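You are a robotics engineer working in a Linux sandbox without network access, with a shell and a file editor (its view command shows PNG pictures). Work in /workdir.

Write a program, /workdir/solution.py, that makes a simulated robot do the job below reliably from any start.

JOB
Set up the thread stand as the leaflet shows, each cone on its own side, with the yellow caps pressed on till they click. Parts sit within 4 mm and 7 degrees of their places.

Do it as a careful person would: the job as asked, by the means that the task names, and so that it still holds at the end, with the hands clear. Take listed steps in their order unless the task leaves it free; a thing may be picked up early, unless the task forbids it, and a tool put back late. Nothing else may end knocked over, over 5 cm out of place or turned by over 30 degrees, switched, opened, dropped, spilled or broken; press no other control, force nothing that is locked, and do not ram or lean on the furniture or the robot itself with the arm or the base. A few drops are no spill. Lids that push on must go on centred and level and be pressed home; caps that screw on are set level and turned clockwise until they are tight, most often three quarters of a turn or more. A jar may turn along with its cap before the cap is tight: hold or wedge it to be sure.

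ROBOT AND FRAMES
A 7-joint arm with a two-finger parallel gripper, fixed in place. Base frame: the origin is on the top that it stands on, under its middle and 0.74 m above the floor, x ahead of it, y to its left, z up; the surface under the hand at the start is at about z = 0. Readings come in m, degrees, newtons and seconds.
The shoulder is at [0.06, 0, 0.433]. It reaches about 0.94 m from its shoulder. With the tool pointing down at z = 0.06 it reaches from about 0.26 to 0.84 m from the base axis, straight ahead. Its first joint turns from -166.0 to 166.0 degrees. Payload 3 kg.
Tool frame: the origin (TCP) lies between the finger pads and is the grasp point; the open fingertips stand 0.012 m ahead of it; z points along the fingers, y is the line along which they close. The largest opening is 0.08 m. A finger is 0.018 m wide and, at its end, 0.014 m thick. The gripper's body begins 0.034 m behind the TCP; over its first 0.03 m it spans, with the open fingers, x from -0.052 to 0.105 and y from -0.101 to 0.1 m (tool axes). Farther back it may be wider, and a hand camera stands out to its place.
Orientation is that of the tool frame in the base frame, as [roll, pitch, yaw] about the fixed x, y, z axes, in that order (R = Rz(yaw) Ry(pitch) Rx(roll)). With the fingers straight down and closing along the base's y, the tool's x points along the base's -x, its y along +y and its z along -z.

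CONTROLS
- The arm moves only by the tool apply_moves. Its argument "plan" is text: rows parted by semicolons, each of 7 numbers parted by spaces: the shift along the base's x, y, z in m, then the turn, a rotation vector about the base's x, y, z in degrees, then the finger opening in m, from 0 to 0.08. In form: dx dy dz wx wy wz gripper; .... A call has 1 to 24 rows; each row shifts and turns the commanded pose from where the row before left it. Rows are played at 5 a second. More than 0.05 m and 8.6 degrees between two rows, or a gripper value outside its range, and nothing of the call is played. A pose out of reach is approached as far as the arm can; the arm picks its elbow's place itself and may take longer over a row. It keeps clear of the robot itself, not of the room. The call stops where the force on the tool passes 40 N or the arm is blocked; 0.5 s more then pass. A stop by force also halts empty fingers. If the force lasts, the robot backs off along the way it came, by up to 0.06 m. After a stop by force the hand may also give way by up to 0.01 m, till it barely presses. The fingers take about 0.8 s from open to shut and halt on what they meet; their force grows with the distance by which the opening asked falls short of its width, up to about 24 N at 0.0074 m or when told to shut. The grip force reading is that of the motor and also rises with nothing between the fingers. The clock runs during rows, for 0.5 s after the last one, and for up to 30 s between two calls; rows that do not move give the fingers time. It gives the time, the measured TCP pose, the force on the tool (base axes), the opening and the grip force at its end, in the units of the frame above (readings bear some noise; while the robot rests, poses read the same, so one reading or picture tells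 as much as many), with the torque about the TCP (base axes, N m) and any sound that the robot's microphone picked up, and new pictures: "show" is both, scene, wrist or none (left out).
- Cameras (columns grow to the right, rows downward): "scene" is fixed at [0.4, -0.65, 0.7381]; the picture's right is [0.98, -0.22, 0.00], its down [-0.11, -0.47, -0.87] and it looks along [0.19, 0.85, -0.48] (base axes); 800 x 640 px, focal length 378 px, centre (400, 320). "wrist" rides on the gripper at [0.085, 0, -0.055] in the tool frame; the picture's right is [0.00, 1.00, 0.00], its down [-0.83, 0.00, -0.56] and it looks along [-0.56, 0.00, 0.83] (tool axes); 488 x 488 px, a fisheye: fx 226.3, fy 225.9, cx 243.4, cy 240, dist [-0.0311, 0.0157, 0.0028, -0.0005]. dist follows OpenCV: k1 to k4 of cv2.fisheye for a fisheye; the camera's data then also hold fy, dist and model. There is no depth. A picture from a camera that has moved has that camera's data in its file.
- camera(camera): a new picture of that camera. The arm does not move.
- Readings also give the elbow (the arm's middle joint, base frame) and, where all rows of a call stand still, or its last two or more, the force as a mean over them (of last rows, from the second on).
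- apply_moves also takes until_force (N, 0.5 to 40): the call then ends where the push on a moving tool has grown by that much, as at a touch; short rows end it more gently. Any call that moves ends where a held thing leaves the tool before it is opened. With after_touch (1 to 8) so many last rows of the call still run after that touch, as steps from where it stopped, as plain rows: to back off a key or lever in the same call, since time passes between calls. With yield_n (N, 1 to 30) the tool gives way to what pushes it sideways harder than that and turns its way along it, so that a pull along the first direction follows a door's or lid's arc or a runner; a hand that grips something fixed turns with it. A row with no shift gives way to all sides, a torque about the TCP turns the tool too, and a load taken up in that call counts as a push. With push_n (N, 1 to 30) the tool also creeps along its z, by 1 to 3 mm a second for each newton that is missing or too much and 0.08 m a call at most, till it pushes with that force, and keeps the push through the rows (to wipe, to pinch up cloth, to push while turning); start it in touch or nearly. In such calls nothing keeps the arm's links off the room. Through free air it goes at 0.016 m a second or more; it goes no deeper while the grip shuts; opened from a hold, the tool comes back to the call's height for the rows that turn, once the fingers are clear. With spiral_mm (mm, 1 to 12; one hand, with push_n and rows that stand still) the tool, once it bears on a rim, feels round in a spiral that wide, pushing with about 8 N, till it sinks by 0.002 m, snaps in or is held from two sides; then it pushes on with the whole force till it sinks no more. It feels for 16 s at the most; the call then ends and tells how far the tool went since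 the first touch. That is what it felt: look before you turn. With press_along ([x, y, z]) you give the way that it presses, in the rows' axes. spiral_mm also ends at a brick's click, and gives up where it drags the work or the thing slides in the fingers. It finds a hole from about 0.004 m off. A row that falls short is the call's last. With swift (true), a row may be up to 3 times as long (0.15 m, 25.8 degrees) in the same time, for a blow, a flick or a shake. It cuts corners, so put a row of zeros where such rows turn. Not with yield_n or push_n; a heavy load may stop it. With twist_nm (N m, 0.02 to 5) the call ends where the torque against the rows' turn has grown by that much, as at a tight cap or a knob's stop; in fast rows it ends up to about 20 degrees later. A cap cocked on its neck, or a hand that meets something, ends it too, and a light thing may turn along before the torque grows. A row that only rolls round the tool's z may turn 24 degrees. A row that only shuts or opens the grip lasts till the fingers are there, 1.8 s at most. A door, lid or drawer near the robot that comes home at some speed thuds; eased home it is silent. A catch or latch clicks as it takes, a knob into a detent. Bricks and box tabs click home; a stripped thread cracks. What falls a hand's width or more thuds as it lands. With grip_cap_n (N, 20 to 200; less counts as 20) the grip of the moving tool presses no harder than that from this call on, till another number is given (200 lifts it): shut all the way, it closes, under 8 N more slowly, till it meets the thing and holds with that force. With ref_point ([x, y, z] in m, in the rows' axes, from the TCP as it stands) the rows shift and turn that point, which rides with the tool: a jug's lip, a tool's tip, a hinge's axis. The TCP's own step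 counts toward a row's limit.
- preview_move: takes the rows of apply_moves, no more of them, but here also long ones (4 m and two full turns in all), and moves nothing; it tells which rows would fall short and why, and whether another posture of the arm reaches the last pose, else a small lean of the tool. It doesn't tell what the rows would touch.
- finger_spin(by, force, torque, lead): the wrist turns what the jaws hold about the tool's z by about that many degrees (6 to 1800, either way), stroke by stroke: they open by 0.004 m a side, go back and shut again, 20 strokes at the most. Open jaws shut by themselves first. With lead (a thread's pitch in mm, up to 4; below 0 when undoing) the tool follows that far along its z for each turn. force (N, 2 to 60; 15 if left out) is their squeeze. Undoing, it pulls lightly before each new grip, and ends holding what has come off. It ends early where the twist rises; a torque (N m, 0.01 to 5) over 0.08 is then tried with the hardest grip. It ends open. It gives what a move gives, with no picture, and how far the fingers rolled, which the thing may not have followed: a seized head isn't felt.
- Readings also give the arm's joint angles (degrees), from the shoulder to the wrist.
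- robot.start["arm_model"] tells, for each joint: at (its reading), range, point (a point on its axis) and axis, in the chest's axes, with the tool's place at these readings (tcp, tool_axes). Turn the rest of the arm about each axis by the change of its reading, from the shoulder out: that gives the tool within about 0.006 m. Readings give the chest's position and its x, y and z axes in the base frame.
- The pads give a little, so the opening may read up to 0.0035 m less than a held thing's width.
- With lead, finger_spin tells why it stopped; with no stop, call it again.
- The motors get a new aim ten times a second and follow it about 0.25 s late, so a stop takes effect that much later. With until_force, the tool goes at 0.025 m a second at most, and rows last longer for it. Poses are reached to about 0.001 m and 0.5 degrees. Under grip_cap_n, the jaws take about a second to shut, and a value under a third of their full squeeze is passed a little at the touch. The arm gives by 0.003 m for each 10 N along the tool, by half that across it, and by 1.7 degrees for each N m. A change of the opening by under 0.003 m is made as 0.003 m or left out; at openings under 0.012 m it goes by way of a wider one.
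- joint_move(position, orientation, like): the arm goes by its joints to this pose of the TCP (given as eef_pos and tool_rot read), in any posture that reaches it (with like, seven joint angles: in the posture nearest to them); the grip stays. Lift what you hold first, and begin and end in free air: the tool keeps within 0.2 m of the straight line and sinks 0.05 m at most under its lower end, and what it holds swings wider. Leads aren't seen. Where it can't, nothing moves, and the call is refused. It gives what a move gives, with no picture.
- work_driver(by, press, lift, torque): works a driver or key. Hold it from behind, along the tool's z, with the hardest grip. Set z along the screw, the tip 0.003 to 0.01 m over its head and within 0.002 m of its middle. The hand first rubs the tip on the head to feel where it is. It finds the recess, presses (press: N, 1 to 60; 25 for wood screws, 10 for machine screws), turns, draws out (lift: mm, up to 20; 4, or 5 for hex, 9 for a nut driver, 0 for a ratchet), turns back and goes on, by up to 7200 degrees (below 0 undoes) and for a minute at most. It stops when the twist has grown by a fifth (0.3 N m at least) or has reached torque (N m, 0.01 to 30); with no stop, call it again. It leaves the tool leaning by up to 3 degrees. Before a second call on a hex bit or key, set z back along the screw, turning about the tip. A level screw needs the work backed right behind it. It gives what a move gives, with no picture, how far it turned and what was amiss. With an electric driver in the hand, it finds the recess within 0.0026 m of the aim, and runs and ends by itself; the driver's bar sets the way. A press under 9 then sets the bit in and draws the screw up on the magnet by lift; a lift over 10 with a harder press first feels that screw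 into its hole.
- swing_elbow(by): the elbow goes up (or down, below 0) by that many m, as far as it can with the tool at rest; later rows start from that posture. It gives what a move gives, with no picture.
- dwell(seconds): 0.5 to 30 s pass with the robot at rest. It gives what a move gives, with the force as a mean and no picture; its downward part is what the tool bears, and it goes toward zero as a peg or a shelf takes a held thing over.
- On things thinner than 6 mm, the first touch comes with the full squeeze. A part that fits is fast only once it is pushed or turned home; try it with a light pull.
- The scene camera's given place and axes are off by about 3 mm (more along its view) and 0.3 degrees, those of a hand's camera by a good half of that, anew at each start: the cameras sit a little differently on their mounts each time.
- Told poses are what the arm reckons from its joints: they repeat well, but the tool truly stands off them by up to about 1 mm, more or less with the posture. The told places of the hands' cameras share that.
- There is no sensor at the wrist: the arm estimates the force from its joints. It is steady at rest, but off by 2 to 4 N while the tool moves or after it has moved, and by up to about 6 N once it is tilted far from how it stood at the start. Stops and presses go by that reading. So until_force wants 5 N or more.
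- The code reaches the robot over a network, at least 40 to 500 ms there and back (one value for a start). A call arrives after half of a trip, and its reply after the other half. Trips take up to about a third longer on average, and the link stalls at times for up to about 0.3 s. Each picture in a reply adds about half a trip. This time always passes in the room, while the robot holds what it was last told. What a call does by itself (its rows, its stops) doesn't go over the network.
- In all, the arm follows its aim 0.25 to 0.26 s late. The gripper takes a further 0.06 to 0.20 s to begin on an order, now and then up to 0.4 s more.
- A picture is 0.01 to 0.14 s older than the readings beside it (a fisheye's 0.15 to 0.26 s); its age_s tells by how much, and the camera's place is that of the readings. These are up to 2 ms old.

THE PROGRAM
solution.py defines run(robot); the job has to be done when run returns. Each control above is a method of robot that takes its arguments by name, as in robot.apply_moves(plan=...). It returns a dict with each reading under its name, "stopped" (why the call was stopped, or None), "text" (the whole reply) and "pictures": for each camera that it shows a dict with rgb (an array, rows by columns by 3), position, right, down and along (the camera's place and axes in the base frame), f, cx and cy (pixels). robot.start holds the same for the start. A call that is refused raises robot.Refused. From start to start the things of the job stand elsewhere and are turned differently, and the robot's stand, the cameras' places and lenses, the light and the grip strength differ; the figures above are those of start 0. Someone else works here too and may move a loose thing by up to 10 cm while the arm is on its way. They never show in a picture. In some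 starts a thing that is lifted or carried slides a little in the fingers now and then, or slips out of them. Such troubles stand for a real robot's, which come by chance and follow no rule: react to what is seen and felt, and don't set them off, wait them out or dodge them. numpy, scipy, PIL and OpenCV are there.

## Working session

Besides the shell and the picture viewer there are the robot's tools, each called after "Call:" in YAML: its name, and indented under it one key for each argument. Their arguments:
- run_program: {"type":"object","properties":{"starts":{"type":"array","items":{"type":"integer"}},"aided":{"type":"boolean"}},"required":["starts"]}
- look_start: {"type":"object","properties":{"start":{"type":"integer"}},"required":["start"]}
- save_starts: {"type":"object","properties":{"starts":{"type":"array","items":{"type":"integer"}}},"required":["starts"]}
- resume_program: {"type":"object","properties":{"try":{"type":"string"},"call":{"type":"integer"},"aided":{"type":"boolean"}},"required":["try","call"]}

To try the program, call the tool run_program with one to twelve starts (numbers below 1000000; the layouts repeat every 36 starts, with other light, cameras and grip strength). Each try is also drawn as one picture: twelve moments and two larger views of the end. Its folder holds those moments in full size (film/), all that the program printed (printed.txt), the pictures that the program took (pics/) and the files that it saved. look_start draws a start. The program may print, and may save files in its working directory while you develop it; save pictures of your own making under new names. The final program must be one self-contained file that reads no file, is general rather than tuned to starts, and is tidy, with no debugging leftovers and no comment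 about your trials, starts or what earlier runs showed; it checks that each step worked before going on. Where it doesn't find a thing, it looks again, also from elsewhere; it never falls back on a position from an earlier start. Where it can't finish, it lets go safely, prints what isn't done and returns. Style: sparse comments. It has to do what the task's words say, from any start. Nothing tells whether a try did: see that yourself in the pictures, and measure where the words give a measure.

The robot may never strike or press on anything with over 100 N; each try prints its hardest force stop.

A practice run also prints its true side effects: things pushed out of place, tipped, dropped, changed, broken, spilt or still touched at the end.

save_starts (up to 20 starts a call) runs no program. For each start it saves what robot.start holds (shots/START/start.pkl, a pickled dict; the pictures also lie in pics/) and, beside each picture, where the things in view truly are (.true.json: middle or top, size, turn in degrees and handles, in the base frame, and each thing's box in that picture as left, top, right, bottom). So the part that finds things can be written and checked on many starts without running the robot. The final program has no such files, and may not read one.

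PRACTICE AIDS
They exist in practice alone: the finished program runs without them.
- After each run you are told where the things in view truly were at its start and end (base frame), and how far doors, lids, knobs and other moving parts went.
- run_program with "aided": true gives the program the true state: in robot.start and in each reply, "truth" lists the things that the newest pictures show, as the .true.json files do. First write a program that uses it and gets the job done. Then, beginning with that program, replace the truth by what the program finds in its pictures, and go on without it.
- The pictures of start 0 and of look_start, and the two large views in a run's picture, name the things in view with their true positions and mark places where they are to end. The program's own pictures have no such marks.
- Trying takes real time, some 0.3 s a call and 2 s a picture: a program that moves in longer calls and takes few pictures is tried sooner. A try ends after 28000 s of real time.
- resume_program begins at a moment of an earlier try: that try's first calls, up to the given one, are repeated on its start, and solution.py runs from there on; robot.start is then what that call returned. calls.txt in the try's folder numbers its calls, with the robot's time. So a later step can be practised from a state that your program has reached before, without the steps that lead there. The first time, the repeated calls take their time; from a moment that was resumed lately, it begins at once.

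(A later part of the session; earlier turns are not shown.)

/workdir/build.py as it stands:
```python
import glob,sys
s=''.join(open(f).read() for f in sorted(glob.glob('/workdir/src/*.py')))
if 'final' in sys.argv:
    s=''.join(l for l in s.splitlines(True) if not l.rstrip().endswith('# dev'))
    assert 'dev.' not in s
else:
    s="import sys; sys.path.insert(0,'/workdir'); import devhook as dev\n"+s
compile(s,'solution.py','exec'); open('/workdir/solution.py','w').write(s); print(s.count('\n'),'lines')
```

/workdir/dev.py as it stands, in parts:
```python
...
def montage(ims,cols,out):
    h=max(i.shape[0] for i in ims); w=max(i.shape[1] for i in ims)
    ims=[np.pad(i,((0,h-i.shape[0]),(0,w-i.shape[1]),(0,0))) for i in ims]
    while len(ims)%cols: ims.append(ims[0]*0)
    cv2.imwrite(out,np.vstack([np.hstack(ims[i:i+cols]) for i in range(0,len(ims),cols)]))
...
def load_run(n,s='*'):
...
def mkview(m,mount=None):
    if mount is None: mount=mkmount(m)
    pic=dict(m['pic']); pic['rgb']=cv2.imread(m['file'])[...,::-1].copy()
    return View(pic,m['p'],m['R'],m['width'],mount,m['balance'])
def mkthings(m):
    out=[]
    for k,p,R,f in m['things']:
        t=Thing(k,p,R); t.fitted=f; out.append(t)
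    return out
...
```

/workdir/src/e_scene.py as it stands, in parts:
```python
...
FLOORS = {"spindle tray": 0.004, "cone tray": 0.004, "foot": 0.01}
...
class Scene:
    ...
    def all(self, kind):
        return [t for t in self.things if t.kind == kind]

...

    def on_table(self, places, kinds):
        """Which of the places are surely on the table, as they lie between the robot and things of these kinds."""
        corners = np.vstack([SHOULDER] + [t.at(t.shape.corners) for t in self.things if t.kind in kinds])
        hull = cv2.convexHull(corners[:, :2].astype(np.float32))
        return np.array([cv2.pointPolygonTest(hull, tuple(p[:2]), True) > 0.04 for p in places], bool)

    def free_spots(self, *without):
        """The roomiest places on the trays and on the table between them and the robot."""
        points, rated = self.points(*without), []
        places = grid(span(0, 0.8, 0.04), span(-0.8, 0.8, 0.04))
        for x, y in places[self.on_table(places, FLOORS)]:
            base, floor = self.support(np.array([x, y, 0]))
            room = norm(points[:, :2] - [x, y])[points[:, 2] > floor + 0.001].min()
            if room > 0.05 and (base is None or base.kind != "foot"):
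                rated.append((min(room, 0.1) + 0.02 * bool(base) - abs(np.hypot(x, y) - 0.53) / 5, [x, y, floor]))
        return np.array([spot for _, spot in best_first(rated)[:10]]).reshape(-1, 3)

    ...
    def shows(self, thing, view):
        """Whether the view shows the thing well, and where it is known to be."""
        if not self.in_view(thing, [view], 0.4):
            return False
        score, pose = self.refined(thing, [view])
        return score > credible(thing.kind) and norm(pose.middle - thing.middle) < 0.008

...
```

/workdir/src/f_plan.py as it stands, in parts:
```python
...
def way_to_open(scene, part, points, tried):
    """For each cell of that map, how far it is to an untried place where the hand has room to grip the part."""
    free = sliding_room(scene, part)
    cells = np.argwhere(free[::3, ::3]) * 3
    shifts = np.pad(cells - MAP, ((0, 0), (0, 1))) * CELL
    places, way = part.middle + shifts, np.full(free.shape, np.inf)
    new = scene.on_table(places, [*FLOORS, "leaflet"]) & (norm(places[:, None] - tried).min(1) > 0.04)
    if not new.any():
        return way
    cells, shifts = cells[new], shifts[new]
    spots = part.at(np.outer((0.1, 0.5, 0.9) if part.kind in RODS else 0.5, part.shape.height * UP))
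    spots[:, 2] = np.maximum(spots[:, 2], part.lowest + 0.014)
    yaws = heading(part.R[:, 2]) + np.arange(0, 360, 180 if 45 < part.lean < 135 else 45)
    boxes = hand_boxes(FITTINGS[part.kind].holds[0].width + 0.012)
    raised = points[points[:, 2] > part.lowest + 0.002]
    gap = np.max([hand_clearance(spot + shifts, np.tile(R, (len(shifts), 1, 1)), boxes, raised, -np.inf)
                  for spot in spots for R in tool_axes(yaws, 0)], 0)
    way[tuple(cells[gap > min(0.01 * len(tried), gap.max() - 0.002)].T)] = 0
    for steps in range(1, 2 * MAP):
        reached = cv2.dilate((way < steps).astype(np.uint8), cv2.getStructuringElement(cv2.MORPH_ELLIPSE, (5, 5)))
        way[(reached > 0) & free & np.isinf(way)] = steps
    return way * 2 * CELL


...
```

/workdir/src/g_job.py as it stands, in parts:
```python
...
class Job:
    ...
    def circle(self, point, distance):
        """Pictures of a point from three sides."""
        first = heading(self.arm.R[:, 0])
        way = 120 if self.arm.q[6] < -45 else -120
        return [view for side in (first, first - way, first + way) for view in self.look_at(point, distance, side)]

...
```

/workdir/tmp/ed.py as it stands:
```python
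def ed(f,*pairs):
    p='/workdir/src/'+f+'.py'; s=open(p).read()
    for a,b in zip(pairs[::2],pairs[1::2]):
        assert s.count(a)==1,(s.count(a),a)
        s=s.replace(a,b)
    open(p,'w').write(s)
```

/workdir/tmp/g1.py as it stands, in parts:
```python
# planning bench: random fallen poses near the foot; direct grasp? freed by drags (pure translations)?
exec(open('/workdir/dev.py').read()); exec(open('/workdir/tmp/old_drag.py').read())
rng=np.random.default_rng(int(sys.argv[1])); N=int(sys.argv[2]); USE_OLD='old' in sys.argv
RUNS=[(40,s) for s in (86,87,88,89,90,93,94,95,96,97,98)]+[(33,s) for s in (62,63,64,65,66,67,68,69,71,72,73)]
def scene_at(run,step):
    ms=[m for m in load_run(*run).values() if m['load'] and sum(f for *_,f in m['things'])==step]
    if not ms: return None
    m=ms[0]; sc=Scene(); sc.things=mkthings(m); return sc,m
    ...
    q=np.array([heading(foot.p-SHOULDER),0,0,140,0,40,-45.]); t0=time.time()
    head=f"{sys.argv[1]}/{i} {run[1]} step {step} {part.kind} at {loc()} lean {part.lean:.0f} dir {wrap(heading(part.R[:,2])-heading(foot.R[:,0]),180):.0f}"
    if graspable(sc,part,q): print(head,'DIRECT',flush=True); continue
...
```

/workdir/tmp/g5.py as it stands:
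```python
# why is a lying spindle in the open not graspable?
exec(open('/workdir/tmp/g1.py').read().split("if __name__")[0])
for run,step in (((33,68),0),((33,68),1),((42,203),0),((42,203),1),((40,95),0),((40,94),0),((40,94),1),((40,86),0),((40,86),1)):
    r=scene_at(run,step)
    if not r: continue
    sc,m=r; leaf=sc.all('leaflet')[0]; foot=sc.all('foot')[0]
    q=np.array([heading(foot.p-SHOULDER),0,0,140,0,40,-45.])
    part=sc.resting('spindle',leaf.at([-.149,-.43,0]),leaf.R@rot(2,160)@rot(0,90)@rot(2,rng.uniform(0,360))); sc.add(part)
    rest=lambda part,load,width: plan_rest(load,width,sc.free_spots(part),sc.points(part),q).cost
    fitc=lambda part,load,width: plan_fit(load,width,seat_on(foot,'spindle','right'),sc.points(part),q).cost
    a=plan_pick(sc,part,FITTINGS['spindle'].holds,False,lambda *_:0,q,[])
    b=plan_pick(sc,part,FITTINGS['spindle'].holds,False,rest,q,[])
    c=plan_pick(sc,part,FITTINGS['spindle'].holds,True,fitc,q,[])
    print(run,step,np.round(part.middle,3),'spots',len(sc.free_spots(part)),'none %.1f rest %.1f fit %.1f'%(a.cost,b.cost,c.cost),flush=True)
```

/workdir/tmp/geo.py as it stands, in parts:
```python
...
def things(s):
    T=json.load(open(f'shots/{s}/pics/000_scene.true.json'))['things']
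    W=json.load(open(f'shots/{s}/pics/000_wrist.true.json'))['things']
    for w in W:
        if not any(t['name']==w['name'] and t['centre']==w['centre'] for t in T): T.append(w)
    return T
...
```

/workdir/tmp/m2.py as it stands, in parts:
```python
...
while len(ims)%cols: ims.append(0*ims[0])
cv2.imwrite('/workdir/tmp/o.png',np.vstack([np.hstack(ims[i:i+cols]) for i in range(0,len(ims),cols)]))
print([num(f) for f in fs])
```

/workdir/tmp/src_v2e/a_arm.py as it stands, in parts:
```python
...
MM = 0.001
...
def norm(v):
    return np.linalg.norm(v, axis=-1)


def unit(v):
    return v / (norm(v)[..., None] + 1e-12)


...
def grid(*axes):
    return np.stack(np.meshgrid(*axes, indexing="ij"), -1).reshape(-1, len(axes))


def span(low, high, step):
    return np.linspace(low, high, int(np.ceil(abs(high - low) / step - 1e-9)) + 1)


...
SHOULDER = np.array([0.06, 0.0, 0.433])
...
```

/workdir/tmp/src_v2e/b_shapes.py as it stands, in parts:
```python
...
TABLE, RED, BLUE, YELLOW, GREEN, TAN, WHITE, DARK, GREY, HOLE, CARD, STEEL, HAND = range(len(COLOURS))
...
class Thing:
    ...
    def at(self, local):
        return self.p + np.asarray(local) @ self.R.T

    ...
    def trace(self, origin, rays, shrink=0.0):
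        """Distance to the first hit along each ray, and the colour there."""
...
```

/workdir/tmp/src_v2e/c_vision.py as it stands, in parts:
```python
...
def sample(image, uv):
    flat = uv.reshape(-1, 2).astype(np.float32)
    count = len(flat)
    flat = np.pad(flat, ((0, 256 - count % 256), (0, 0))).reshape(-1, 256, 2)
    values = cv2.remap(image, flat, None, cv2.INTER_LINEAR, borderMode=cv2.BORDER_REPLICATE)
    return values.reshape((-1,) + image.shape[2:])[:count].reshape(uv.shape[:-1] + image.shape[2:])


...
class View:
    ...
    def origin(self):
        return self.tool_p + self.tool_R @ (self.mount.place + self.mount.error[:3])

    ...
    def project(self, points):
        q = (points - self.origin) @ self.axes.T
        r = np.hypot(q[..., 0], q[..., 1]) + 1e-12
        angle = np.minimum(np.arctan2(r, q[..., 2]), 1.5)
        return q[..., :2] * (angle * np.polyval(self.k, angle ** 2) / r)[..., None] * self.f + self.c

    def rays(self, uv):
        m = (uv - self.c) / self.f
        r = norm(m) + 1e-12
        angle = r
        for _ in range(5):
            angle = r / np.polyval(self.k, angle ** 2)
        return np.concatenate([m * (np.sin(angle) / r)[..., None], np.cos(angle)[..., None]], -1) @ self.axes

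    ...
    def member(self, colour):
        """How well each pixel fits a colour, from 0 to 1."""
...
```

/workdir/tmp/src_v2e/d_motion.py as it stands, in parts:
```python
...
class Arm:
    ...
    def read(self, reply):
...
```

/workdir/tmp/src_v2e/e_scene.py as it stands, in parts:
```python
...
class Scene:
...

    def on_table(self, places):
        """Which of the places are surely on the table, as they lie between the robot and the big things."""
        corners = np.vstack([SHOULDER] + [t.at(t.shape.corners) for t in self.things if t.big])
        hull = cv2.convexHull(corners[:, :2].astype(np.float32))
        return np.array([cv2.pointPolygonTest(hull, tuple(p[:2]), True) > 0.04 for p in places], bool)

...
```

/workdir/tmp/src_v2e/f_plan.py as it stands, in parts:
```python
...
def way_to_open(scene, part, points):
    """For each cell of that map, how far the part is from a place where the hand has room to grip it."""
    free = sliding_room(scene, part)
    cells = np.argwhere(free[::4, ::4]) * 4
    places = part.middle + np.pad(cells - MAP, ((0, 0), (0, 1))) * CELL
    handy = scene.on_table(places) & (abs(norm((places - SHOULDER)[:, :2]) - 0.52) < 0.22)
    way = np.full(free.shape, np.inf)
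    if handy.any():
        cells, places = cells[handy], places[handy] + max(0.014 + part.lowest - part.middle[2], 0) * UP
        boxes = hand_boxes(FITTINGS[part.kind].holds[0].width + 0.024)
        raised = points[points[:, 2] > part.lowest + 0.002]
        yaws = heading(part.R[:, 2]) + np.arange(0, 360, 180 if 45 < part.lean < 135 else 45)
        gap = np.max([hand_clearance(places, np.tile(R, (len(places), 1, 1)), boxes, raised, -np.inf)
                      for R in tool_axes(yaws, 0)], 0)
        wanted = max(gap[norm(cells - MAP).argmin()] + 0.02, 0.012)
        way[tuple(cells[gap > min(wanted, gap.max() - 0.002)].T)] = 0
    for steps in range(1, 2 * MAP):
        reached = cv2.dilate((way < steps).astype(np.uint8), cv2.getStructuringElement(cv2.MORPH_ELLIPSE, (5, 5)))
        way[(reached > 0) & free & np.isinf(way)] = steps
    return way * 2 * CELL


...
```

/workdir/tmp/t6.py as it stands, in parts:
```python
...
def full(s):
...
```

```bash
cd /workdir; sed -n 60,80p src/a_arm.py; cat > tmp/g6.py <<'EOF'
exec(open('/workdir/tmp/g1.py').read().split("if __name__")[0])
for run in RUNS+[(42,203)]:
  out=[]
  for step in (0,1,2,4,6,8,9):
    r=scene_at(run,step)
    if not r: continue
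    sc,m=r; out.append(len(sc.free_spots()))
  print(run,out,[(t.kind[:7],np.round(t.p[:2],2).tolist()) for t in sc.things if t.big])
EOF
python3 tmp/g6.py 1 1
```

```text
SHOULDER = np.array([0.06, 0.0, 0.433])
LIMITS = np.array([[-164, 164], [-99, 99], [-164, 164], [29, 174], [-164, 164], [-33, 179], [-209, 119.0]])
JOINT_AXES = (2, 1, 2, 1, 2, 1, 2)
LINKS = {2: [0.0825, 0, 0.316], 3: [-0.0825, 0, 0.384], 5: [-0.088, 0, 0.207]}
HAND_BOXES = MM * np.array([
    [[-24, -103, -65], [24, 103, -35]], [[-31, -106, -108], [31, 106, -65]],
    [[-54, -18, -90], [-30, 18, -47]], [[72, -15, -90], [114, 15, -52]],
    [[28, -7, -105], [80, 7, -72]], [[-50, -85, -175], [50, 85, -108]]])
FINGER_BOXES = MM * np.array([[[-10, 0, -12], [10, 17, 12]], [[-11, 3, -36], [11, 28, -12]]])
STAND = np.concatenate([
    grid(span(-0.2, 0.145, 0.015), [-0.13, 0.215], [0.08, 0.1]),
    grid([0.145], span(-0.13, 0.215, 0.012), [0.08, 0.1]),
    grid(span(-0.1, 0.13, 0.03), span(-0.11, 0.2, 0.03), [0.1]),
    grid([-0.14], [0.15, 0.19], span(0.1, 1.0, 0.04))])


def forward(q):
    """TCP, tool axes, and each joint's point and frame, for postures q in degrees."""
    frame = np.broadcast_to(np.eye(3), q.shape[:-1] + (3, 3))
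    at = np.broadcast_to(SHOULDER, q.shape[:-1] + (3,))
    points, frames = [], []
(40, 86) [4, 4, 5, 10, 10, 10, 10] [('spindle', [0.73, 0.32]), ('cone tr', [0.37, -0.04]), ('foot', [0.55, 0.15]), ('leaflet', [0.75, -0.04])]
(40, 87) [7, 7, 9, 10, 10, 10, 10] [('spindle', [0.33, 0.03]), ('cone tr', [0.68, 0.41]), ('foot', [0.54, 0.16]), ('leaflet', [0.34, 0.41])]
(40, 88) [6, 6, 8, 10, 10, 10, 10] [('spindle', [0.75, 0.32]), ('cone tr', [0.36, -0.06]), ('foot', [0.53, 0.16]), ('leaflet', [0.73, -0.04])]
(40, 89) [9, 9, 10, 10, 10, 10, 10] [('spindle', [0.71, -0.27]), ('cone tr', [0.21, -0.28]), ('foot', [0.47, -0.28]), ('leaflet', [0.49, -0.55])]
(40, 90) [7, 7, 8, 10, 10, 10, 10] [('spindle', [0.76, 0.35]), ('cone tr', [0.38, -0.05]), ('foot', [0.5, 0.19]), ('leaflet', [0.73, -0.05])]
(40, 93) [6, 6, 7, 10, 10, 10, 10] [('spindle', [0.29, 0.17]), ('cone tr', [0.26, 0.73]), ('foot', [0.3, 0.45]), ('leaflet', [-0.0, 0.44])]
(40, 94) [0, 0, 2, 7, 8, 9, 10] [('spindle', [0.28, 0.1]), ('cone tr', [0.64, 0.46]), ('foot', [0.47, 0.28]), ('leaflet', [0.25, 0.47])]
(40, 95) [0, 0, 1, 6, 8, 10, 10] [('spindle', [0.33, 0.0]), ('cone tr', [0.71, 0.39]), ('foot', [0.5, 0.2]), ('leaflet', [0.32, 0.4])]
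(40, 96) [10, 10, 10, 10, 10, 10, 10] [('spindle', [0.7, -0.28]), ('cone tr', [0.22, -0.3]), ('foot', [0.46, -0.28]), ('leaflet', [0.45, -0.56])]
(40, 97) [3, 3, 5, 10, 10, 10, 10] [('spindle', [0.33, 0.02]), ('cone tr', [0.69, 0.39]), ('foot', [0.54, 0.17]), ('leaflet', [0.34, 0.42])]
(40, 98) [3, 3, 5, 10, 10, 10, 10] [('spindle', [0.75, 0.35]), ('cone tr', [0.34, -0.04]), ('foot', [0.53, 0.16]), ('leaflet', [0.74, -0.04])]
(33, 62) [4, 4, 5, 10, 10, 10, 10] [('spindle', [0.75, 0.35]), ('cone tr', [0.34, -0.04]), ('foot', [0.53, 0.16]), ('leaflet', [0.73, -0.04])]
(33, 63) [4, 4, 6, 10, 10, 10, 10] [('spindle', [0.33, 0.01]), ('cone tr', [0.7, 0.42]), ('foot', [0.53, 0.19]), ('leaflet', [0.31, 0.4])]
(33, 64) [2, 2, 3, 7, 9, 10, 10] [('spindle', [0.7, 0.36]), ('cone tr', [0.33, 0.01]), ('foot', [0.49, 0.23]), ('leaflet', [0.7, -0.01])]
(33, 65) [6, 6, 9, 10, 10, 10, 10] [('spindle', [0.32, -0.07]), ('cone tr', [0.71, 0.31]), ('foot', [0.52, 0.11]), ('leaflet', [0.32, 0.33])]
(33, 66) [2, 2, 5, 10, 10, 10, 10] [('spindle', [0.27, 0.65]), ('cone tr', [0.27, 0.12]), ('foot', [0.27, 0.4]), ('leaflet', [0.55, 0.39])]
(33, 67) [7, 7, 8, 10, 10, 10, 10] [('spindle', [0.77, -0.29]), ('cone tr', [0.21, -0.27]), ('foot', [0.5, -0.27]), ('leaflet', [0.46, -0.56])]
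(33, 68) [0, 0, 2, 8, 9, 10, 10] [('spindle', [0.66, 0.35]), ('cone tr', [0.31, 0.01]), ('foot', [0.47, 0.18]), ('leaflet', [0.67, -0.05])]
(33, 69) [5, 5, 7, 10, 10, 10, 10] [('spindle', [0.29, 0.66]), ('cone tr', [0.29, 0.13]), ('foot', [0.28, 0.4]), ('leaflet', [0.55, 0.39])]
(33, 71) [7, 7, 9, 10, 10, 10, 10] [('spindle', [0.67, -0.29]), ('cone tr', [0.12, -0.31]), ('foot', [0.39, -0.26]), ('leaflet', [0.39, -0.56])]
(33, 72) [4, 4, 6, 10, 10, 10, 10] [('spindle', [0.28, 0.67]), ('cone tr', [0.29, 0.12]), ('foot', [0.23, 0.39]), ('leaflet', [0.56, 0.39])]
(33, 73) [10, 10, 10, 10, 10, 10, 10] [('spindle', [0.26, 0.3]), ('cone tr', [0.78, 0.26]), ('foot', [0.51, 0.24]), ('leaflet', [0.51, 0.55])]
(42, 203) [0, 0, 2, 2] [('spindle', [0.33, 0.0]), ('cone tr', [0.71, 0.39]), ('foot', [0.5, 0.19]), ('leaflet', [0.32, 0.4])]
```

```bash
cd /workdir; cp -r src tmp/src_v2f; cat > tmp/e1.py <<'EOF'
exec(open('/workdir/tmp/ed.py').read())
ed('e_scene','''    def on_table(self, places, kinds):
        """Which of the places are surely on the table, as they lie between the robot and things of these kinds."""
        corners = np.vstack([SHOULDER] + [t.at(t.shape.corners) for t in self.things if t.kind in kinds])
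''','''    def on_table(self, places):
        """Which of the places are surely on the table, as they lie between the robot and the big things."""
        corners = np.vstack([SHOULDER] + [t.at(t.shape.corners) for t in self.things if t.big])
''')
ed('e_scene','''        """The roomiest places on the trays and on the table between them and the robot."""
        points, rated = self.points(*without), []
        places = grid(span(0, 0.8, 0.04), span(-0.8, 0.8, 0.04))
        for x, y in places[self.on_table(places, FLOORS)]:
''','''        """The roomiest places on the trays and on the table, away from what stands tall."""
        points, rated = self.points(*without), []
        places = grid(span(0, 0.8, 0.04), span(-0.8, 0.8, 0.04))
        tall = points[points[:, 2] > 0.14, :2]
        for x, y in places[self.on_table(places)]:
''')
ed('e_scene','''                rated.append((min(room, 0.1) + 0.02 * bool(base) - abs(np.hypot(x, y) - 0.53) / 5, [x, y, floor]))
''','''                room = min(room, 0.1) + norm(tall - [x, y]).min(initial=0.3) / 3
                rated.append((room + 0.02 * bool(base) - abs(np.hypot(x, y) - 0.53) / 5, [x, y, floor]))
''')
ed('f_plan','scene.on_table(places, [*FLOORS, "leaflet"])','scene.on_table(places)')
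EOF
python3 tmp/e1.py; python3 build.py; python3 tmp/g5.py 1 1
cat > tmp/g7.py <<'EOF'
exec(open('/workdir/tmp/g1.py').read().split("if __name__")[0])
tiles=[]
for run,step in (((40,86),0),((40,94),0),((40,95),1),((33,68),0),((33,66),0),((33,73),0),((40,89),0),((40,93),0),((40,94),8),((33,68),4),((33,66),8),((40,89),8)):
    sc,m=scene_at(run,step); im=np.full((400,400,3),255,np.uint8)
    px=lambda p:(int(200-p[1]*250+(-60 if run[1]==89 else 60)),int(340-p[0]*330*250/330))
    for p in sc.points(): cv2.circle(im,px(p),1,(0,0,0) if p[2]<.14 else (200,120,0),-1)
    for i,s in enumerate(sc.free_spots()): cv2.circle(im,px(s),4,(0,0,255) if i<3 else (0,170,0),-1)
    cv2.putText(im,f'{run[1]} step {step}',(5,20),0,.6,(0,0,0),1); tiles.append(im)
cv2.imwrite('/workdir/tmp/o.png',np.vstack([np.hstack(tiles[i:i+4]) for i in (0,4,8)]))
EOF
python3 tmp/g7.py 1 1
```

```text
2044 lines
(33, 68) 0 [0.468 0.364 0.006] spots 4 none 3.2 rest 3.0 fit 2.6
(33, 68) 1 [0.468 0.364 0.006] spots 4 none 3.3 rest 3.5 fit 3.7
(42, 203) 0 [ 0.521 -0.01   0.006] spots 1 none 6.1 rest inf fit 6.5
(42, 203) 1 [ 0.521 -0.01   0.006] spots 1 none 4.5 rest 5.5 fit 5.7
(40, 95) 0 [ 0.521 -0.01   0.006] spots 1 none 6.2 rest inf fit 6.6
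(40, 94) 0 [0.449 0.061 0.006] spots 4 none 5.5 rest 6.0 fit inf
(40, 94) 1 [0.449 0.061 0.006] spots 4 none 5.5 rest 6.0 fit inf
(40, 86) 0 [0.551 0.368 0.006] spots 5 none 4.6 rest 4.7 fit 4.6
(40, 86) 1 [0.551 0.368 0.006] spots 5 none 4.7 rest 4.4 fit 4.7
```

View /workdir/tmp/o.png

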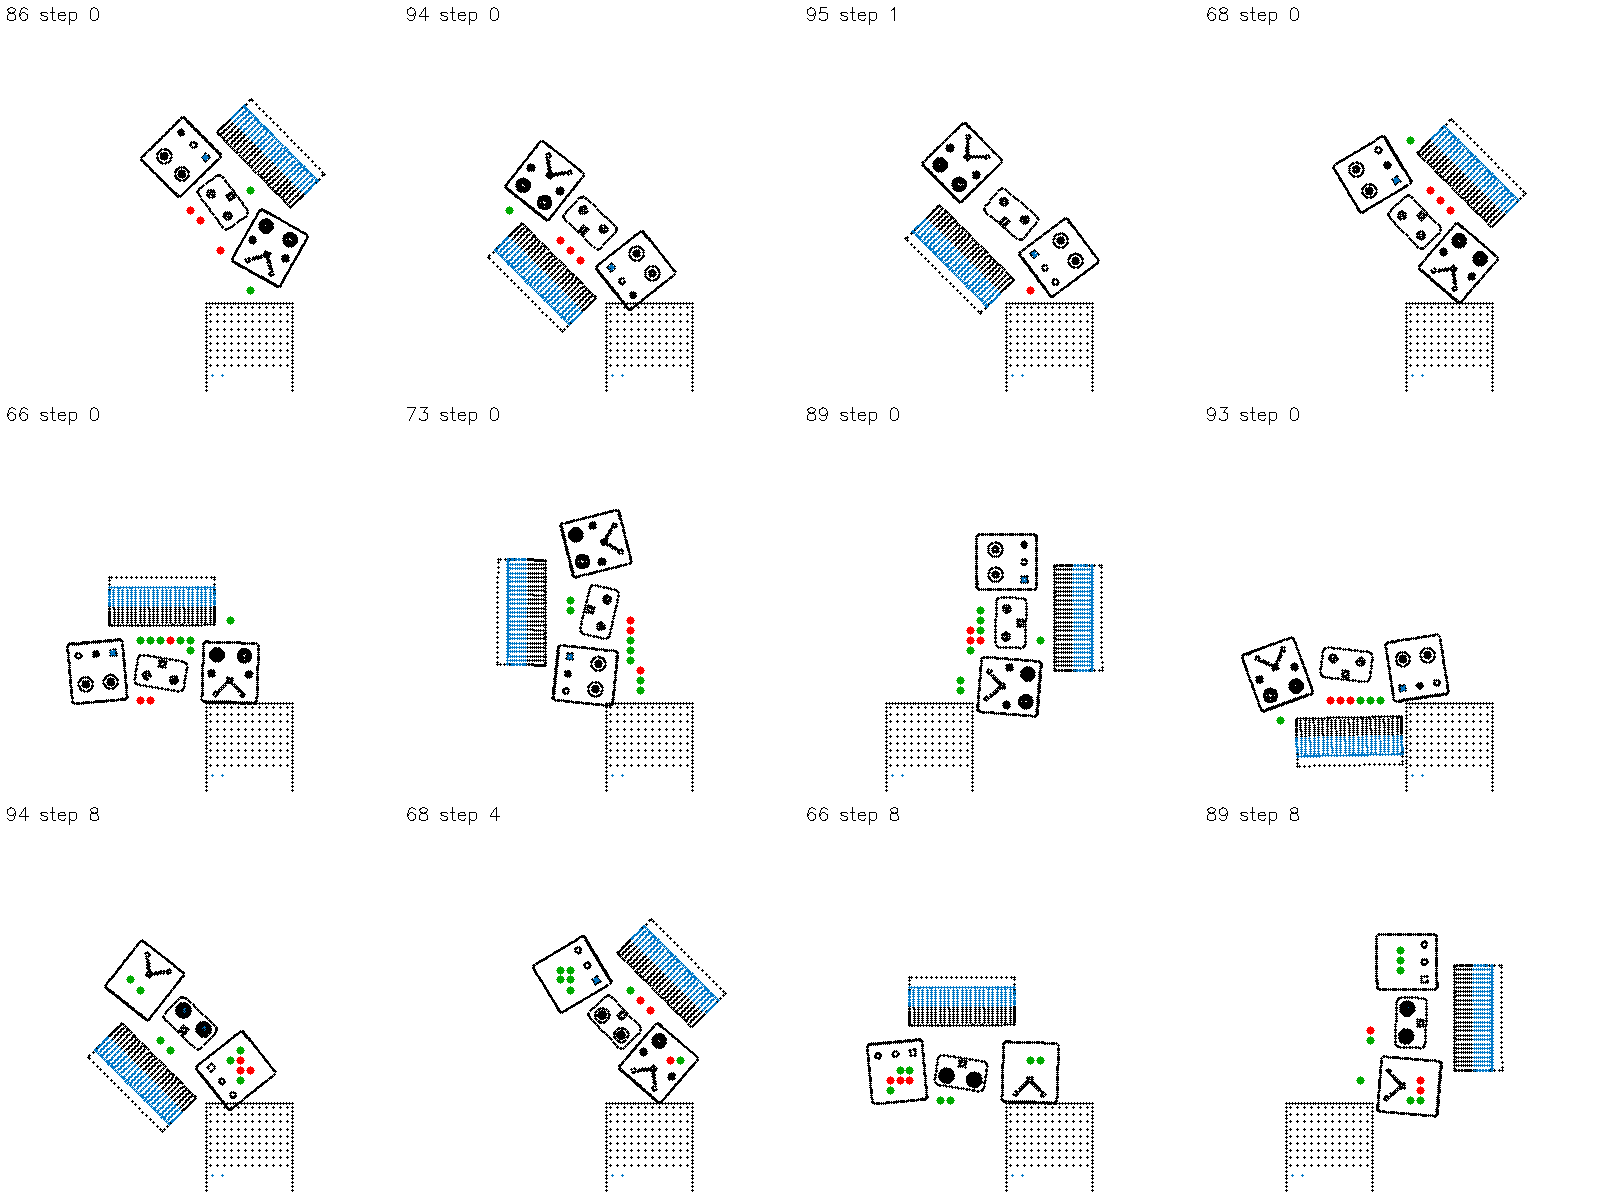

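```bash
cd /workdir; grep -n "def amid_table" -B1 -A22 src/c_vision.py; grep -n "class View" -A95 src/c_vision.py; ls runs/040* | head; ls runs | tail -30; sed -n 1,70p dev.py
```

```text
373-
374:def amid_table(ring, views, others, share=0.7):
375-    """Whether the table top, or things known to be on it, show at that share of a ring's points."""
376-    ring = np.column_stack([ring, np.zeros(len(ring))])
377-    shown, fitting = 0, 0
378-    for view in views:
379-        uv = view.project(ring)
380-        known = np.any([np.isfinite(t.trace(view.origin, unit(ring - view.origin), -3 * MM)[0])
381-                        for t in others + [view.hand]], 0)
382-        shown += view.shows(uv).sum()
383-        fitting += (view.shows(uv) & (known | (sample(view.member(TABLE), uv) > 0.3))).sum()
384-    dev.log("   amid", round(fitting / max(shown, 1), 2)) if share < 0.7 else None  # dev
385-    return fitting > share * shown
60:class View:
61-    """A wrist picture with its camera's model."""
62-
63-    def __init__(self, picture, p, R, opening, mount, balance):
64-        self.tool_p, self.tool_R, self.mount = p, R, mount
65-        self.f = np.array([picture["f"], picture["fy"]])
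66-        self.c = np.array([picture["cx"], picture["cy"]])
67-        self.k = np.append(np.array(picture["dist"])[::-1], 1)
68-        self.rgb = cv2.GaussianBlur(picture["rgb"].astype(np.float32), (0, 0), 0.6)
69-        self.rebalance(balance)
70-        self.hand = Thing("cap", p, R)
71-        self.hand.shape = Shape([Solid(HAND, rectangle(*(b - a)[:2]), a[2], b[2], at=(a + b)[:2] / 2, step=500)
72-                                 for a, b in hand_boxes(opening)[[0, 1, 6, 7, 8, 9]] / MM], 360)
73-        self.carried, self.tensor = [], None
74-
75-    def rebalance(self, guess):
76-        self.balance, self.members = table_colour(self.rgb, guess), {}
77-        ratio = np.log((self.rgb + 8) / (self.balance + 8).astype(np.float32))
78-        self.features = ratio[..., 0] - ratio[..., 1], ratio[..., 2] - ratio[..., 1], ratio[..., 1]
79-
80-    @property
81-    def origin(self):
82-        return self.tool_p + self.tool_R @ (self.mount.place + self.mount.error[:3])
83-
84-    @property
85-    def axes(self):
86-        return self.mount.axes @ (self.tool_R @ turn(self.mount.error[3:])).T
87-
88-    def project(self, points):
89-        q = (points - self.origin) @ self.axes.T
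90-        r = np.hypot(q[..., 0], q[..., 1]) + 1e-12
91-        angle = np.minimum(np.arctan2(r, q[..., 2]), 1.5)
92-        return q[..., :2] * (angle * np.polyval(self.k, angle ** 2) / r)[..., None] * self.f + self.c
93-
94-    def rays(self, uv):
95-        m = (uv - self.c) / self.f
96-        r = norm(m) + 1e-12
97-        angle = r
98-        for _ in range(5):
99-            angle = r / np.polyval(self.k, angle ** 2)
100-        return np.concatenate([m * (np.sin(angle) / r)[..., None], np.cos(angle)[..., None]], -1) @ self.axes
101-
102-    def on_level(self, uv, z):
103-        rays = self.rays(uv)
104-        return self.origin + rays * ((z - self.origin[2]) / np.minimum(rays[..., 2], -1e-3))[..., None]
105-
106-    def shows(self, uv):
107-        return (norm(uv - self.c) < 240) & (uv.min(-1) > 4) & (uv[..., 0] < self.rgb.shape[1] - 5)
108-
109-    def member(self, colour):
110-        """How well each pixel fits a colour, from 0 to 1."""
111-        if colour not in self.members:
112-            *bounds, soft = COLOUR_BOUNDS[colour]
113-            self.members[colour] = np.prod([
114-                np.clip(np.minimum(f - low, high - f) / width + 0.5, 0, 1)
115-                for f, (low, high), width in zip(self.features, bounds, (soft, soft, 0.3))], 0)
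116-            if colour == STEEL:
117-                ratio = np.log((self.rgb + 8) / (cv2.medianBlur(self.rgb.astype(np.uint8), 41) + 8.0))
118-                self.members[colour] *= (ratio.mean(2) > 0.22) | (ratio[..., 2] - ratio[..., 0] > 0.2)
119-        return self.members[colour]
120-
121-    def edginess(self, uv, normal):
122-        """How clearly an edge runs through the pixels, across the normals."""
123-        if self.tensor is None:
124-            gx, gy = (cv2.Sobel(self.rgb, -1, i, 1 - i) / 8 for i in (1, 0))
125-            tensor = np.stack([(gx * gx).sum(2), (gx * gy).sum(2), (gy * gy).sum(2)], -1)
126-            self.tensor = cv2.GaussianBlur(tensor, (0, 0), 0.9)
127-        xx, xy, yy = np.moveaxis(sample(self.tensor, uv), -1, 0)
128-        across = xx * normal[..., 0] ** 2 + 2 * xy * normal[..., 0] * normal[..., 1] + yy * normal[..., 1] ** 2
129-        return np.maximum(across - 3 * (xx + yy - across), 0) / (xx + yy + 25)
130-
131-
132-class Outline:
133-    """The edges of a thing that a view should show, given what else is there."""
134-
135-    def __init__(self, thing, view, others):
136-        edges, solids, owner = thing.shape.edges, thing.shape.solids, thing.shape.owner
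137-        to_eye = (view.origin - thing.p) @ thing.R - edges[:, :3]
138-        n1, n2 = edges[:, 6:9], edges[:, 9:12]
139-        front1, front2 = (n1 * to_eye).sum(1) > 0, (n2 * to_eye).sum(1) > 0
140-        is_mark = np.array([s.mark for s in solids])[owner]
141-        rim = np.where(is_mark, front2, front1 != front2)
142-        index = np.nonzero(rim | (front1 & front2 & ((n1 * n2).sum(1) < 0.7)))[0]
143-        total = edges[index, 12].sum()
144-        index = index[view.shows(view.project(thing.at(edges[index, :3])))]
145-        rays = unit(-to_eye[index]) @ thing.R.T
146-        distance = norm(to_eye[index])
147-        seen = thing.trace(view.origin, rays, 0.3 * MM)[0] > distance
148-        others = [t for t in others if t is not thing] + [view.hand] + view.carried
149-        for other in others:
150-            seen &= other.trace(view.origin, rays, (0.8 if other.kind in FLOORS else -1.2) * MM)[0] > distance
151-        index, rays, distance = index[seen], rays[seen], distance[seen]
152-
153-        self.view, self.index, self.local = view, index, edges[index, :3]
154-        # Steel that lies flat mirrors the ceiling; steel that stands has no colour of its own.
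155-        self.tinted = thing.shape.colour != STEEL or thing.lean > 55
runs/040_start86:
calls.txt
film
film.png
log.txt
pics
printed.txt
solution.py
views.pkl

034_start78
034_start79
034_start80
034_start81
034_start82
034_start83
034_start84
034_start85
035_start74
035_start81
035_start82
040_start86
040_start87
040_start88
040_start89
040_start90
040_start91
040_start93
040_start94
040_start95
040_start96
040_start97
040_start98
041_start91
042_start200
042_start201
042_start202
042_start203
042_start204
042_start205
import json,pickle,os,glob,time
import numpy as np, cv2
KIND={'thread stand foot':'foot','cone spindle':'spindle','cone holder':'holder','red thread cone':'red cone','blue thread cone':'blue cone','guide mast':'mast','thread guide':'guide','spindle cap':'cap','thread stand leaflet':'leaflet','thread cone tray':'cone tray','spindle tray':'spindle tray'}
import sys; sys.path.insert(0,"/workdir"); import devhook as dev
for _f in sorted(glob.glob('/workdir/src/*.py')): exec(compile(open(_f).read(),_f,'exec'))
STARTS=[s for s in range(36) if os.path.exists(f'/workdir/shots/{s}/start.pkl')]
def to_things(T):
    out=[]
    for t in T:
        k=KIND[t['name']]; R=rot(2,t['yaw']); p=np.array([*t['centre'][:2],t['foot_top_z'][0]])
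        if k=='guide': p+=R@[0,0.0271,0]
        th=Thing(k,p,R); th.raw=t; out.append(th)
    return out
def start(s):
    d=pickle.load(open(f'/workdir/shots/{s}/start.pkl','rb'))
    T=json.load(open(f'/workdir/shots/{s}/pics/000_scene.true.json'))['things']
    for w in json.load(open(f'/workdir/shots/{s}/pics/000_wrist.true.json'))['things']:
        if not any(t['name']==w['name'] and t['centre']==w['centre'] for t in T): T.append(w)
    return d,to_things(T)
def montage(ims,cols,out):
    h=max(i.shape[0] for i in ims); w=max(i.shape[1] for i in ims)
    ims=[np.pad(i,((0,h-i.shape[0]),(0,w-i.shape[1]),(0,0))) for i in ims]
    while len(ims)%cols: ims.append(ims[0]*0)
    cv2.imwrite(out,np.vstack([np.hstack(ims[i:i+cols]) for i in range(0,len(ims),cols)]))
from scipy.spatial.transform import Rotation as Rot
def start_view(d,mount=None):
    return View(d['pictures']['wrist'],np.array(d['eef_pos']),Rot.from_euler('xyz',d['tool_rot'],degrees=True).as_matrix(),d['grip_width'],mount or Mount(d['pictures']['wrist'],np.array(d['eef_pos']),Rot.from_euler('xyz',d['tool_rot'],degrees=True).as_matrix()),None)
def draw(view,things,others,box=(0,0,488,400),k=2,text=''):
    im=cv2.resize(np.clip(view.rgb[box[1]:box[3],box[0]:box[2],::-1],0,255).astype(np.uint8),None,fx=k,fy=k,interpolation=cv2.INTER_CUBIC)
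    for t in things:
        o=Outline(t,view,others)
        for u,r in zip((view.project(t.at(o.local))-box[:2]+.5)*k-.5,o.rim): cv2.circle(im,(int(round(u[0])),int(round(u[1]))),0 if k<2 else 1,(255,0,255) if r else (255,255,0),-1)
    cv2.putText(im,text,(3,14),0,.5,(0,0,255),1); return im
def load_run(n,s='*'):
    d=glob.glob('/workdir/runs/%03d_start%s'%(n,s))[0]; f=open(d+'/views.pkl','rb'); out={}
    pics=sorted(glob.glob(d+'/pics/*_wrist.png'),key=lambda f:int(os.path.basename(f).split('_')[0]))
    while True:
        try: m=pickle.load(f)
        except EOFError: break
        out[m['n']]=m
    pics=pics[len(pics)-len(out):] if len(pics)>=len(out) else pics[1:]
    for m,p in zip(out.values(),pics): m['file']=p
    return out
def mkview(m,mount=None):
    if mount is None: mount=mkmount(m)
    pic=dict(m['pic']); pic['rgb']=cv2.imread(m['file'])[...,::-1].copy()
    return View(pic,m['p'],m['R'],m['width'],mount,m['balance'])
def mkthings(m):
    out=[]
    for k,p,R,f in m['things']:
        t=Thing(k,p,R); t.fitted=f; out.append(t)
    return out
def mkmount(m):
    mount=Mount(m['pic'],m['p'],m['R']); mount.error=m['mount'].copy()
    if 'place' in m: mount.place,mount.axes=m['place'],m['axes']
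    return mount
```

```bash
cd /workdir; cat > tmp/g8.py <<'EOF'
exec(open('/workdir/dev.py').read())
tiles=[]
G=grid(span(1.0,-0.3,0.005),span(1.0,-1.0,0.005),[0]); shape=(261,401)
for run in ((40,86),(40,94),(40,95),(33,68),(33,66),(33,73),(40,89),(40,93)):
    ms=list(load_run(*run).values()); m0=[m for m in ms if m['load']][0]; n=ms.index(m0)
    views=[mkview(m) for m in ms[:11]]
    best=np.full(len(G),9.); rgb=np.zeros((len(G),3)); votes=np.zeros(len(G)); shown=np.zeros(len(G))
    for v in views:
        uv=v.project(G); ok=v.shows(uv)&(norm(G-v.origin)<0.9)&np.isinf(v.hand.trace(v.origin,unit(G-v.origin),-3*MM)[0]); d=np.where(ok,norm((G-v.origin)[:,:2])/v.origin[2],9)
        c=np.stack([sample(v.rgb[...,k],uv) for k in (2,1,0)],1); rgb[d<best]=c[d<best]; best=np.minimum(best,d)
        votes+=ok*(sample(v.member(TABLE),uv)>0.5); shown+=ok
    a=rgb.reshape(*shape,3).astype(np.uint8); b=np.repeat((255*votes/np.maximum(shown,1)).reshape(*shape,1),3,2).astype(np.uint8)
    cv2.putText(a,str(run[1]),(5,20),0,.6,(0,0,255),2); tiles+=[a,b]
montage(tiles,4,'/workdir/tmp/o.png')
EOF
python3 tmp/g8.py
```

```text
(no output)
```

View /workdir/tmp/o.png

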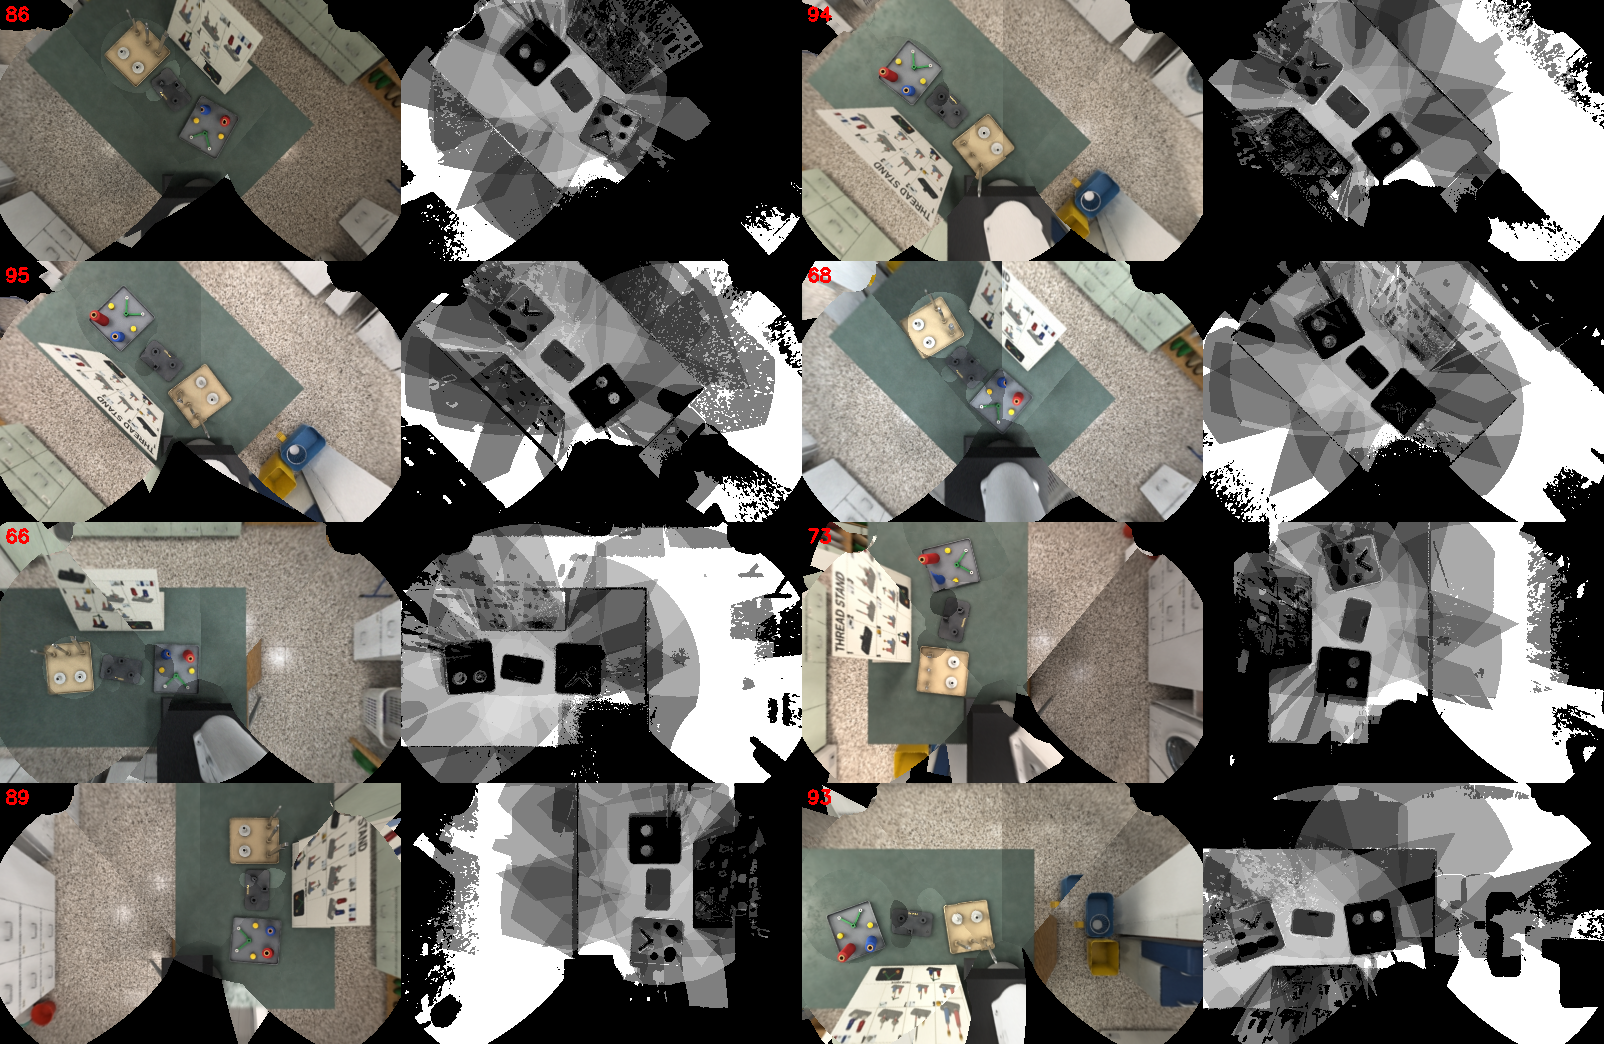

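```bash
cd /workdir; grep -n "def table_colour" -A16 src/c_vision.py; grep -n "def usual_green" -A12 src/c_vision.py; grep -n "COLOUR_BOUNDS =" -A14 src/c_vision.py; cat > tmp/g8.py <<'EOF'
exec(open('/workdir/dev.py').read())
tiles=[]
G=grid(span(0.9,-0.3,0.02),span(0.9,-0.9,0.02),[0]); shape=(61,91)
for run in [(40,s) for s in (86,87,88,89,90,91,93,94,95,96,97,98)]+[(33,s) for s in (62,63,64,65,66,67,68,69,71,72,73)]+[(42,s) for s in (200,201,202,203,204,205)]:
    ms=list(load_run(*run).values()); m0=[m for m in ms if m['load']][0]; things=mkthings(m0)
    views=[mkview(dict(m,balance=m0['balance'])) for m in ms[:11]]
    votes=np.zeros(len(G)); t0=time.time()
    for v in views:
        uv=v.project(G); rays=unit(G-v.origin)
        ok=v.shows(uv)&(rays[:,2]<-0.5)&np.all([np.isinf(t.trace(v.origin,rays,-3*MM)[0]) for t in things+[v.hand]],0)
        votes+=ok*np.where(sample(v.member(TABLE),uv)>0.5,1,-1)
    b=np.zeros((*shape,3),np.uint8); V=votes.reshape(shape); b[V>0]=(0,160,0); b[V>1]=(0,255,0); b[V<0]=(0,0,200)
    b=cv2.resize(b,None,fx=3,fy=3,interpolation=0)
    cv2.putText(b,str(run[1]),(5,20),0,.6,(255,255,255),2); tiles+=[b]
print(time.time()-t0)
montage(tiles,6,'/workdir/tmp/o.png')
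EOF
python3 tmp/g8.py
```

```text
40:def table_colour(rgb, guess):
41-    """The table top's colour in a wrist picture; it serves as the white balance."""
42-    pixels = rgb[10:300:2, 60:430:2].reshape(-1, 3)
43-    pixels = pixels[(pixels[:, 1] > 25) & (pixels[:, 1] < 245)]
44-    for reach in (0.07, 0.05, 0.04):
45-        ratio = np.log((pixels + 8) / (guess + 8))
46-        alike = norm(ratio[:, [0, 2]] - ratio[:, 1:2]) < reach
47-        if alike.sum() > 1200:
48-            guess = np.median(pixels[alike], 0)
49-    return guess
50-
51-
52-class Mount:
53-    """The wrist camera's place and axes in the tool frame as told, and their error."""
54-
55-    def __init__(self, picture, p, R):
56-        u, _, v = np.linalg.svd(np.array([picture["right"], picture["down"], picture["along"]], float))
31:def usual_green(views):
32-    """A first guess at the table top's colour, from what the views show round the robot."""
33-    spots = rot(2, span(-90, 90, 3)) @ EX * span(0.25, 0.55, 0.02)[:, None, None]
34-    pixels = np.concatenate([sample(view.rgb, uv)[view.shows(uv)] for view in views for uv in [view.project(spots)]])
35-    tints = np.log(pixels + 8) @ [[1, 0], [-1, -1], [0, 1]]
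36-    alike = (norm(tints[:, None] - tints) < 0.025) & (tints.sum(1) < -0.12)
37-    return np.median(pixels[alike[alike.sum(1).argmax()]], 0) if alike.any() else np.median(pixels, 0)
38-
39-
40-def table_colour(rgb, guess):
41-    """The table top's colour in a wrist picture; it serves as the white balance."""
42-    pixels = rgb[10:300:2, 60:430:2].reshape(-1, 3)
43-    pixels = pixels[(pixels[:, 1] > 25) & (pixels[:, 1] < 245)]
7:COLOUR_BOUNDS = {
8-    TABLE: ((-0.08, 0.055), (-0.08, 0.055), (-INF, INF), 0.03),
9-    RED: ((0.62, INF), (-0.3, INF), (-INF, INF), 0.2),
10-    BLUE: ((-INF, 0.05), (0.33, INF), (-INF, INF), 0.15),
11-    YELLOW: ((0.0, 0.65), (-INF, -0.48), (-0.9, INF), 0.15),
12-    GREEN: ((-INF, -0.11), (-INF, -0.05), (-INF, INF), 0.08),
13-    TAN: ((0.15, 0.7), (-0.7, -0.07), (-0.7, INF), 0.06),
14-    WHITE: ((0.06, 0.2), (-0.04, 0.14), (0.0, INF), 0.05),
15-    DARK: ((0.05, 0.2), (0.035, 0.2), (-1.5, 0.05), 0.04),
16-    GREY: ((0.05, 0.19), (0.045, 0.2), (-0.3, 0.7), 0.04),
17-    HOLE: ((-INF, INF), (-INF, INF), (-INF, -0.7), 0.3),
18-    CARD: ((0.07, 0.24), (-0.1, 0.09), (0.05, INF), 0.05),
19-    STEEL: ((0.03, 0.25), (-0.04, 0.25), (-0.2, INF), 0.05),
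20-}
21-
0.08448982238769531
```

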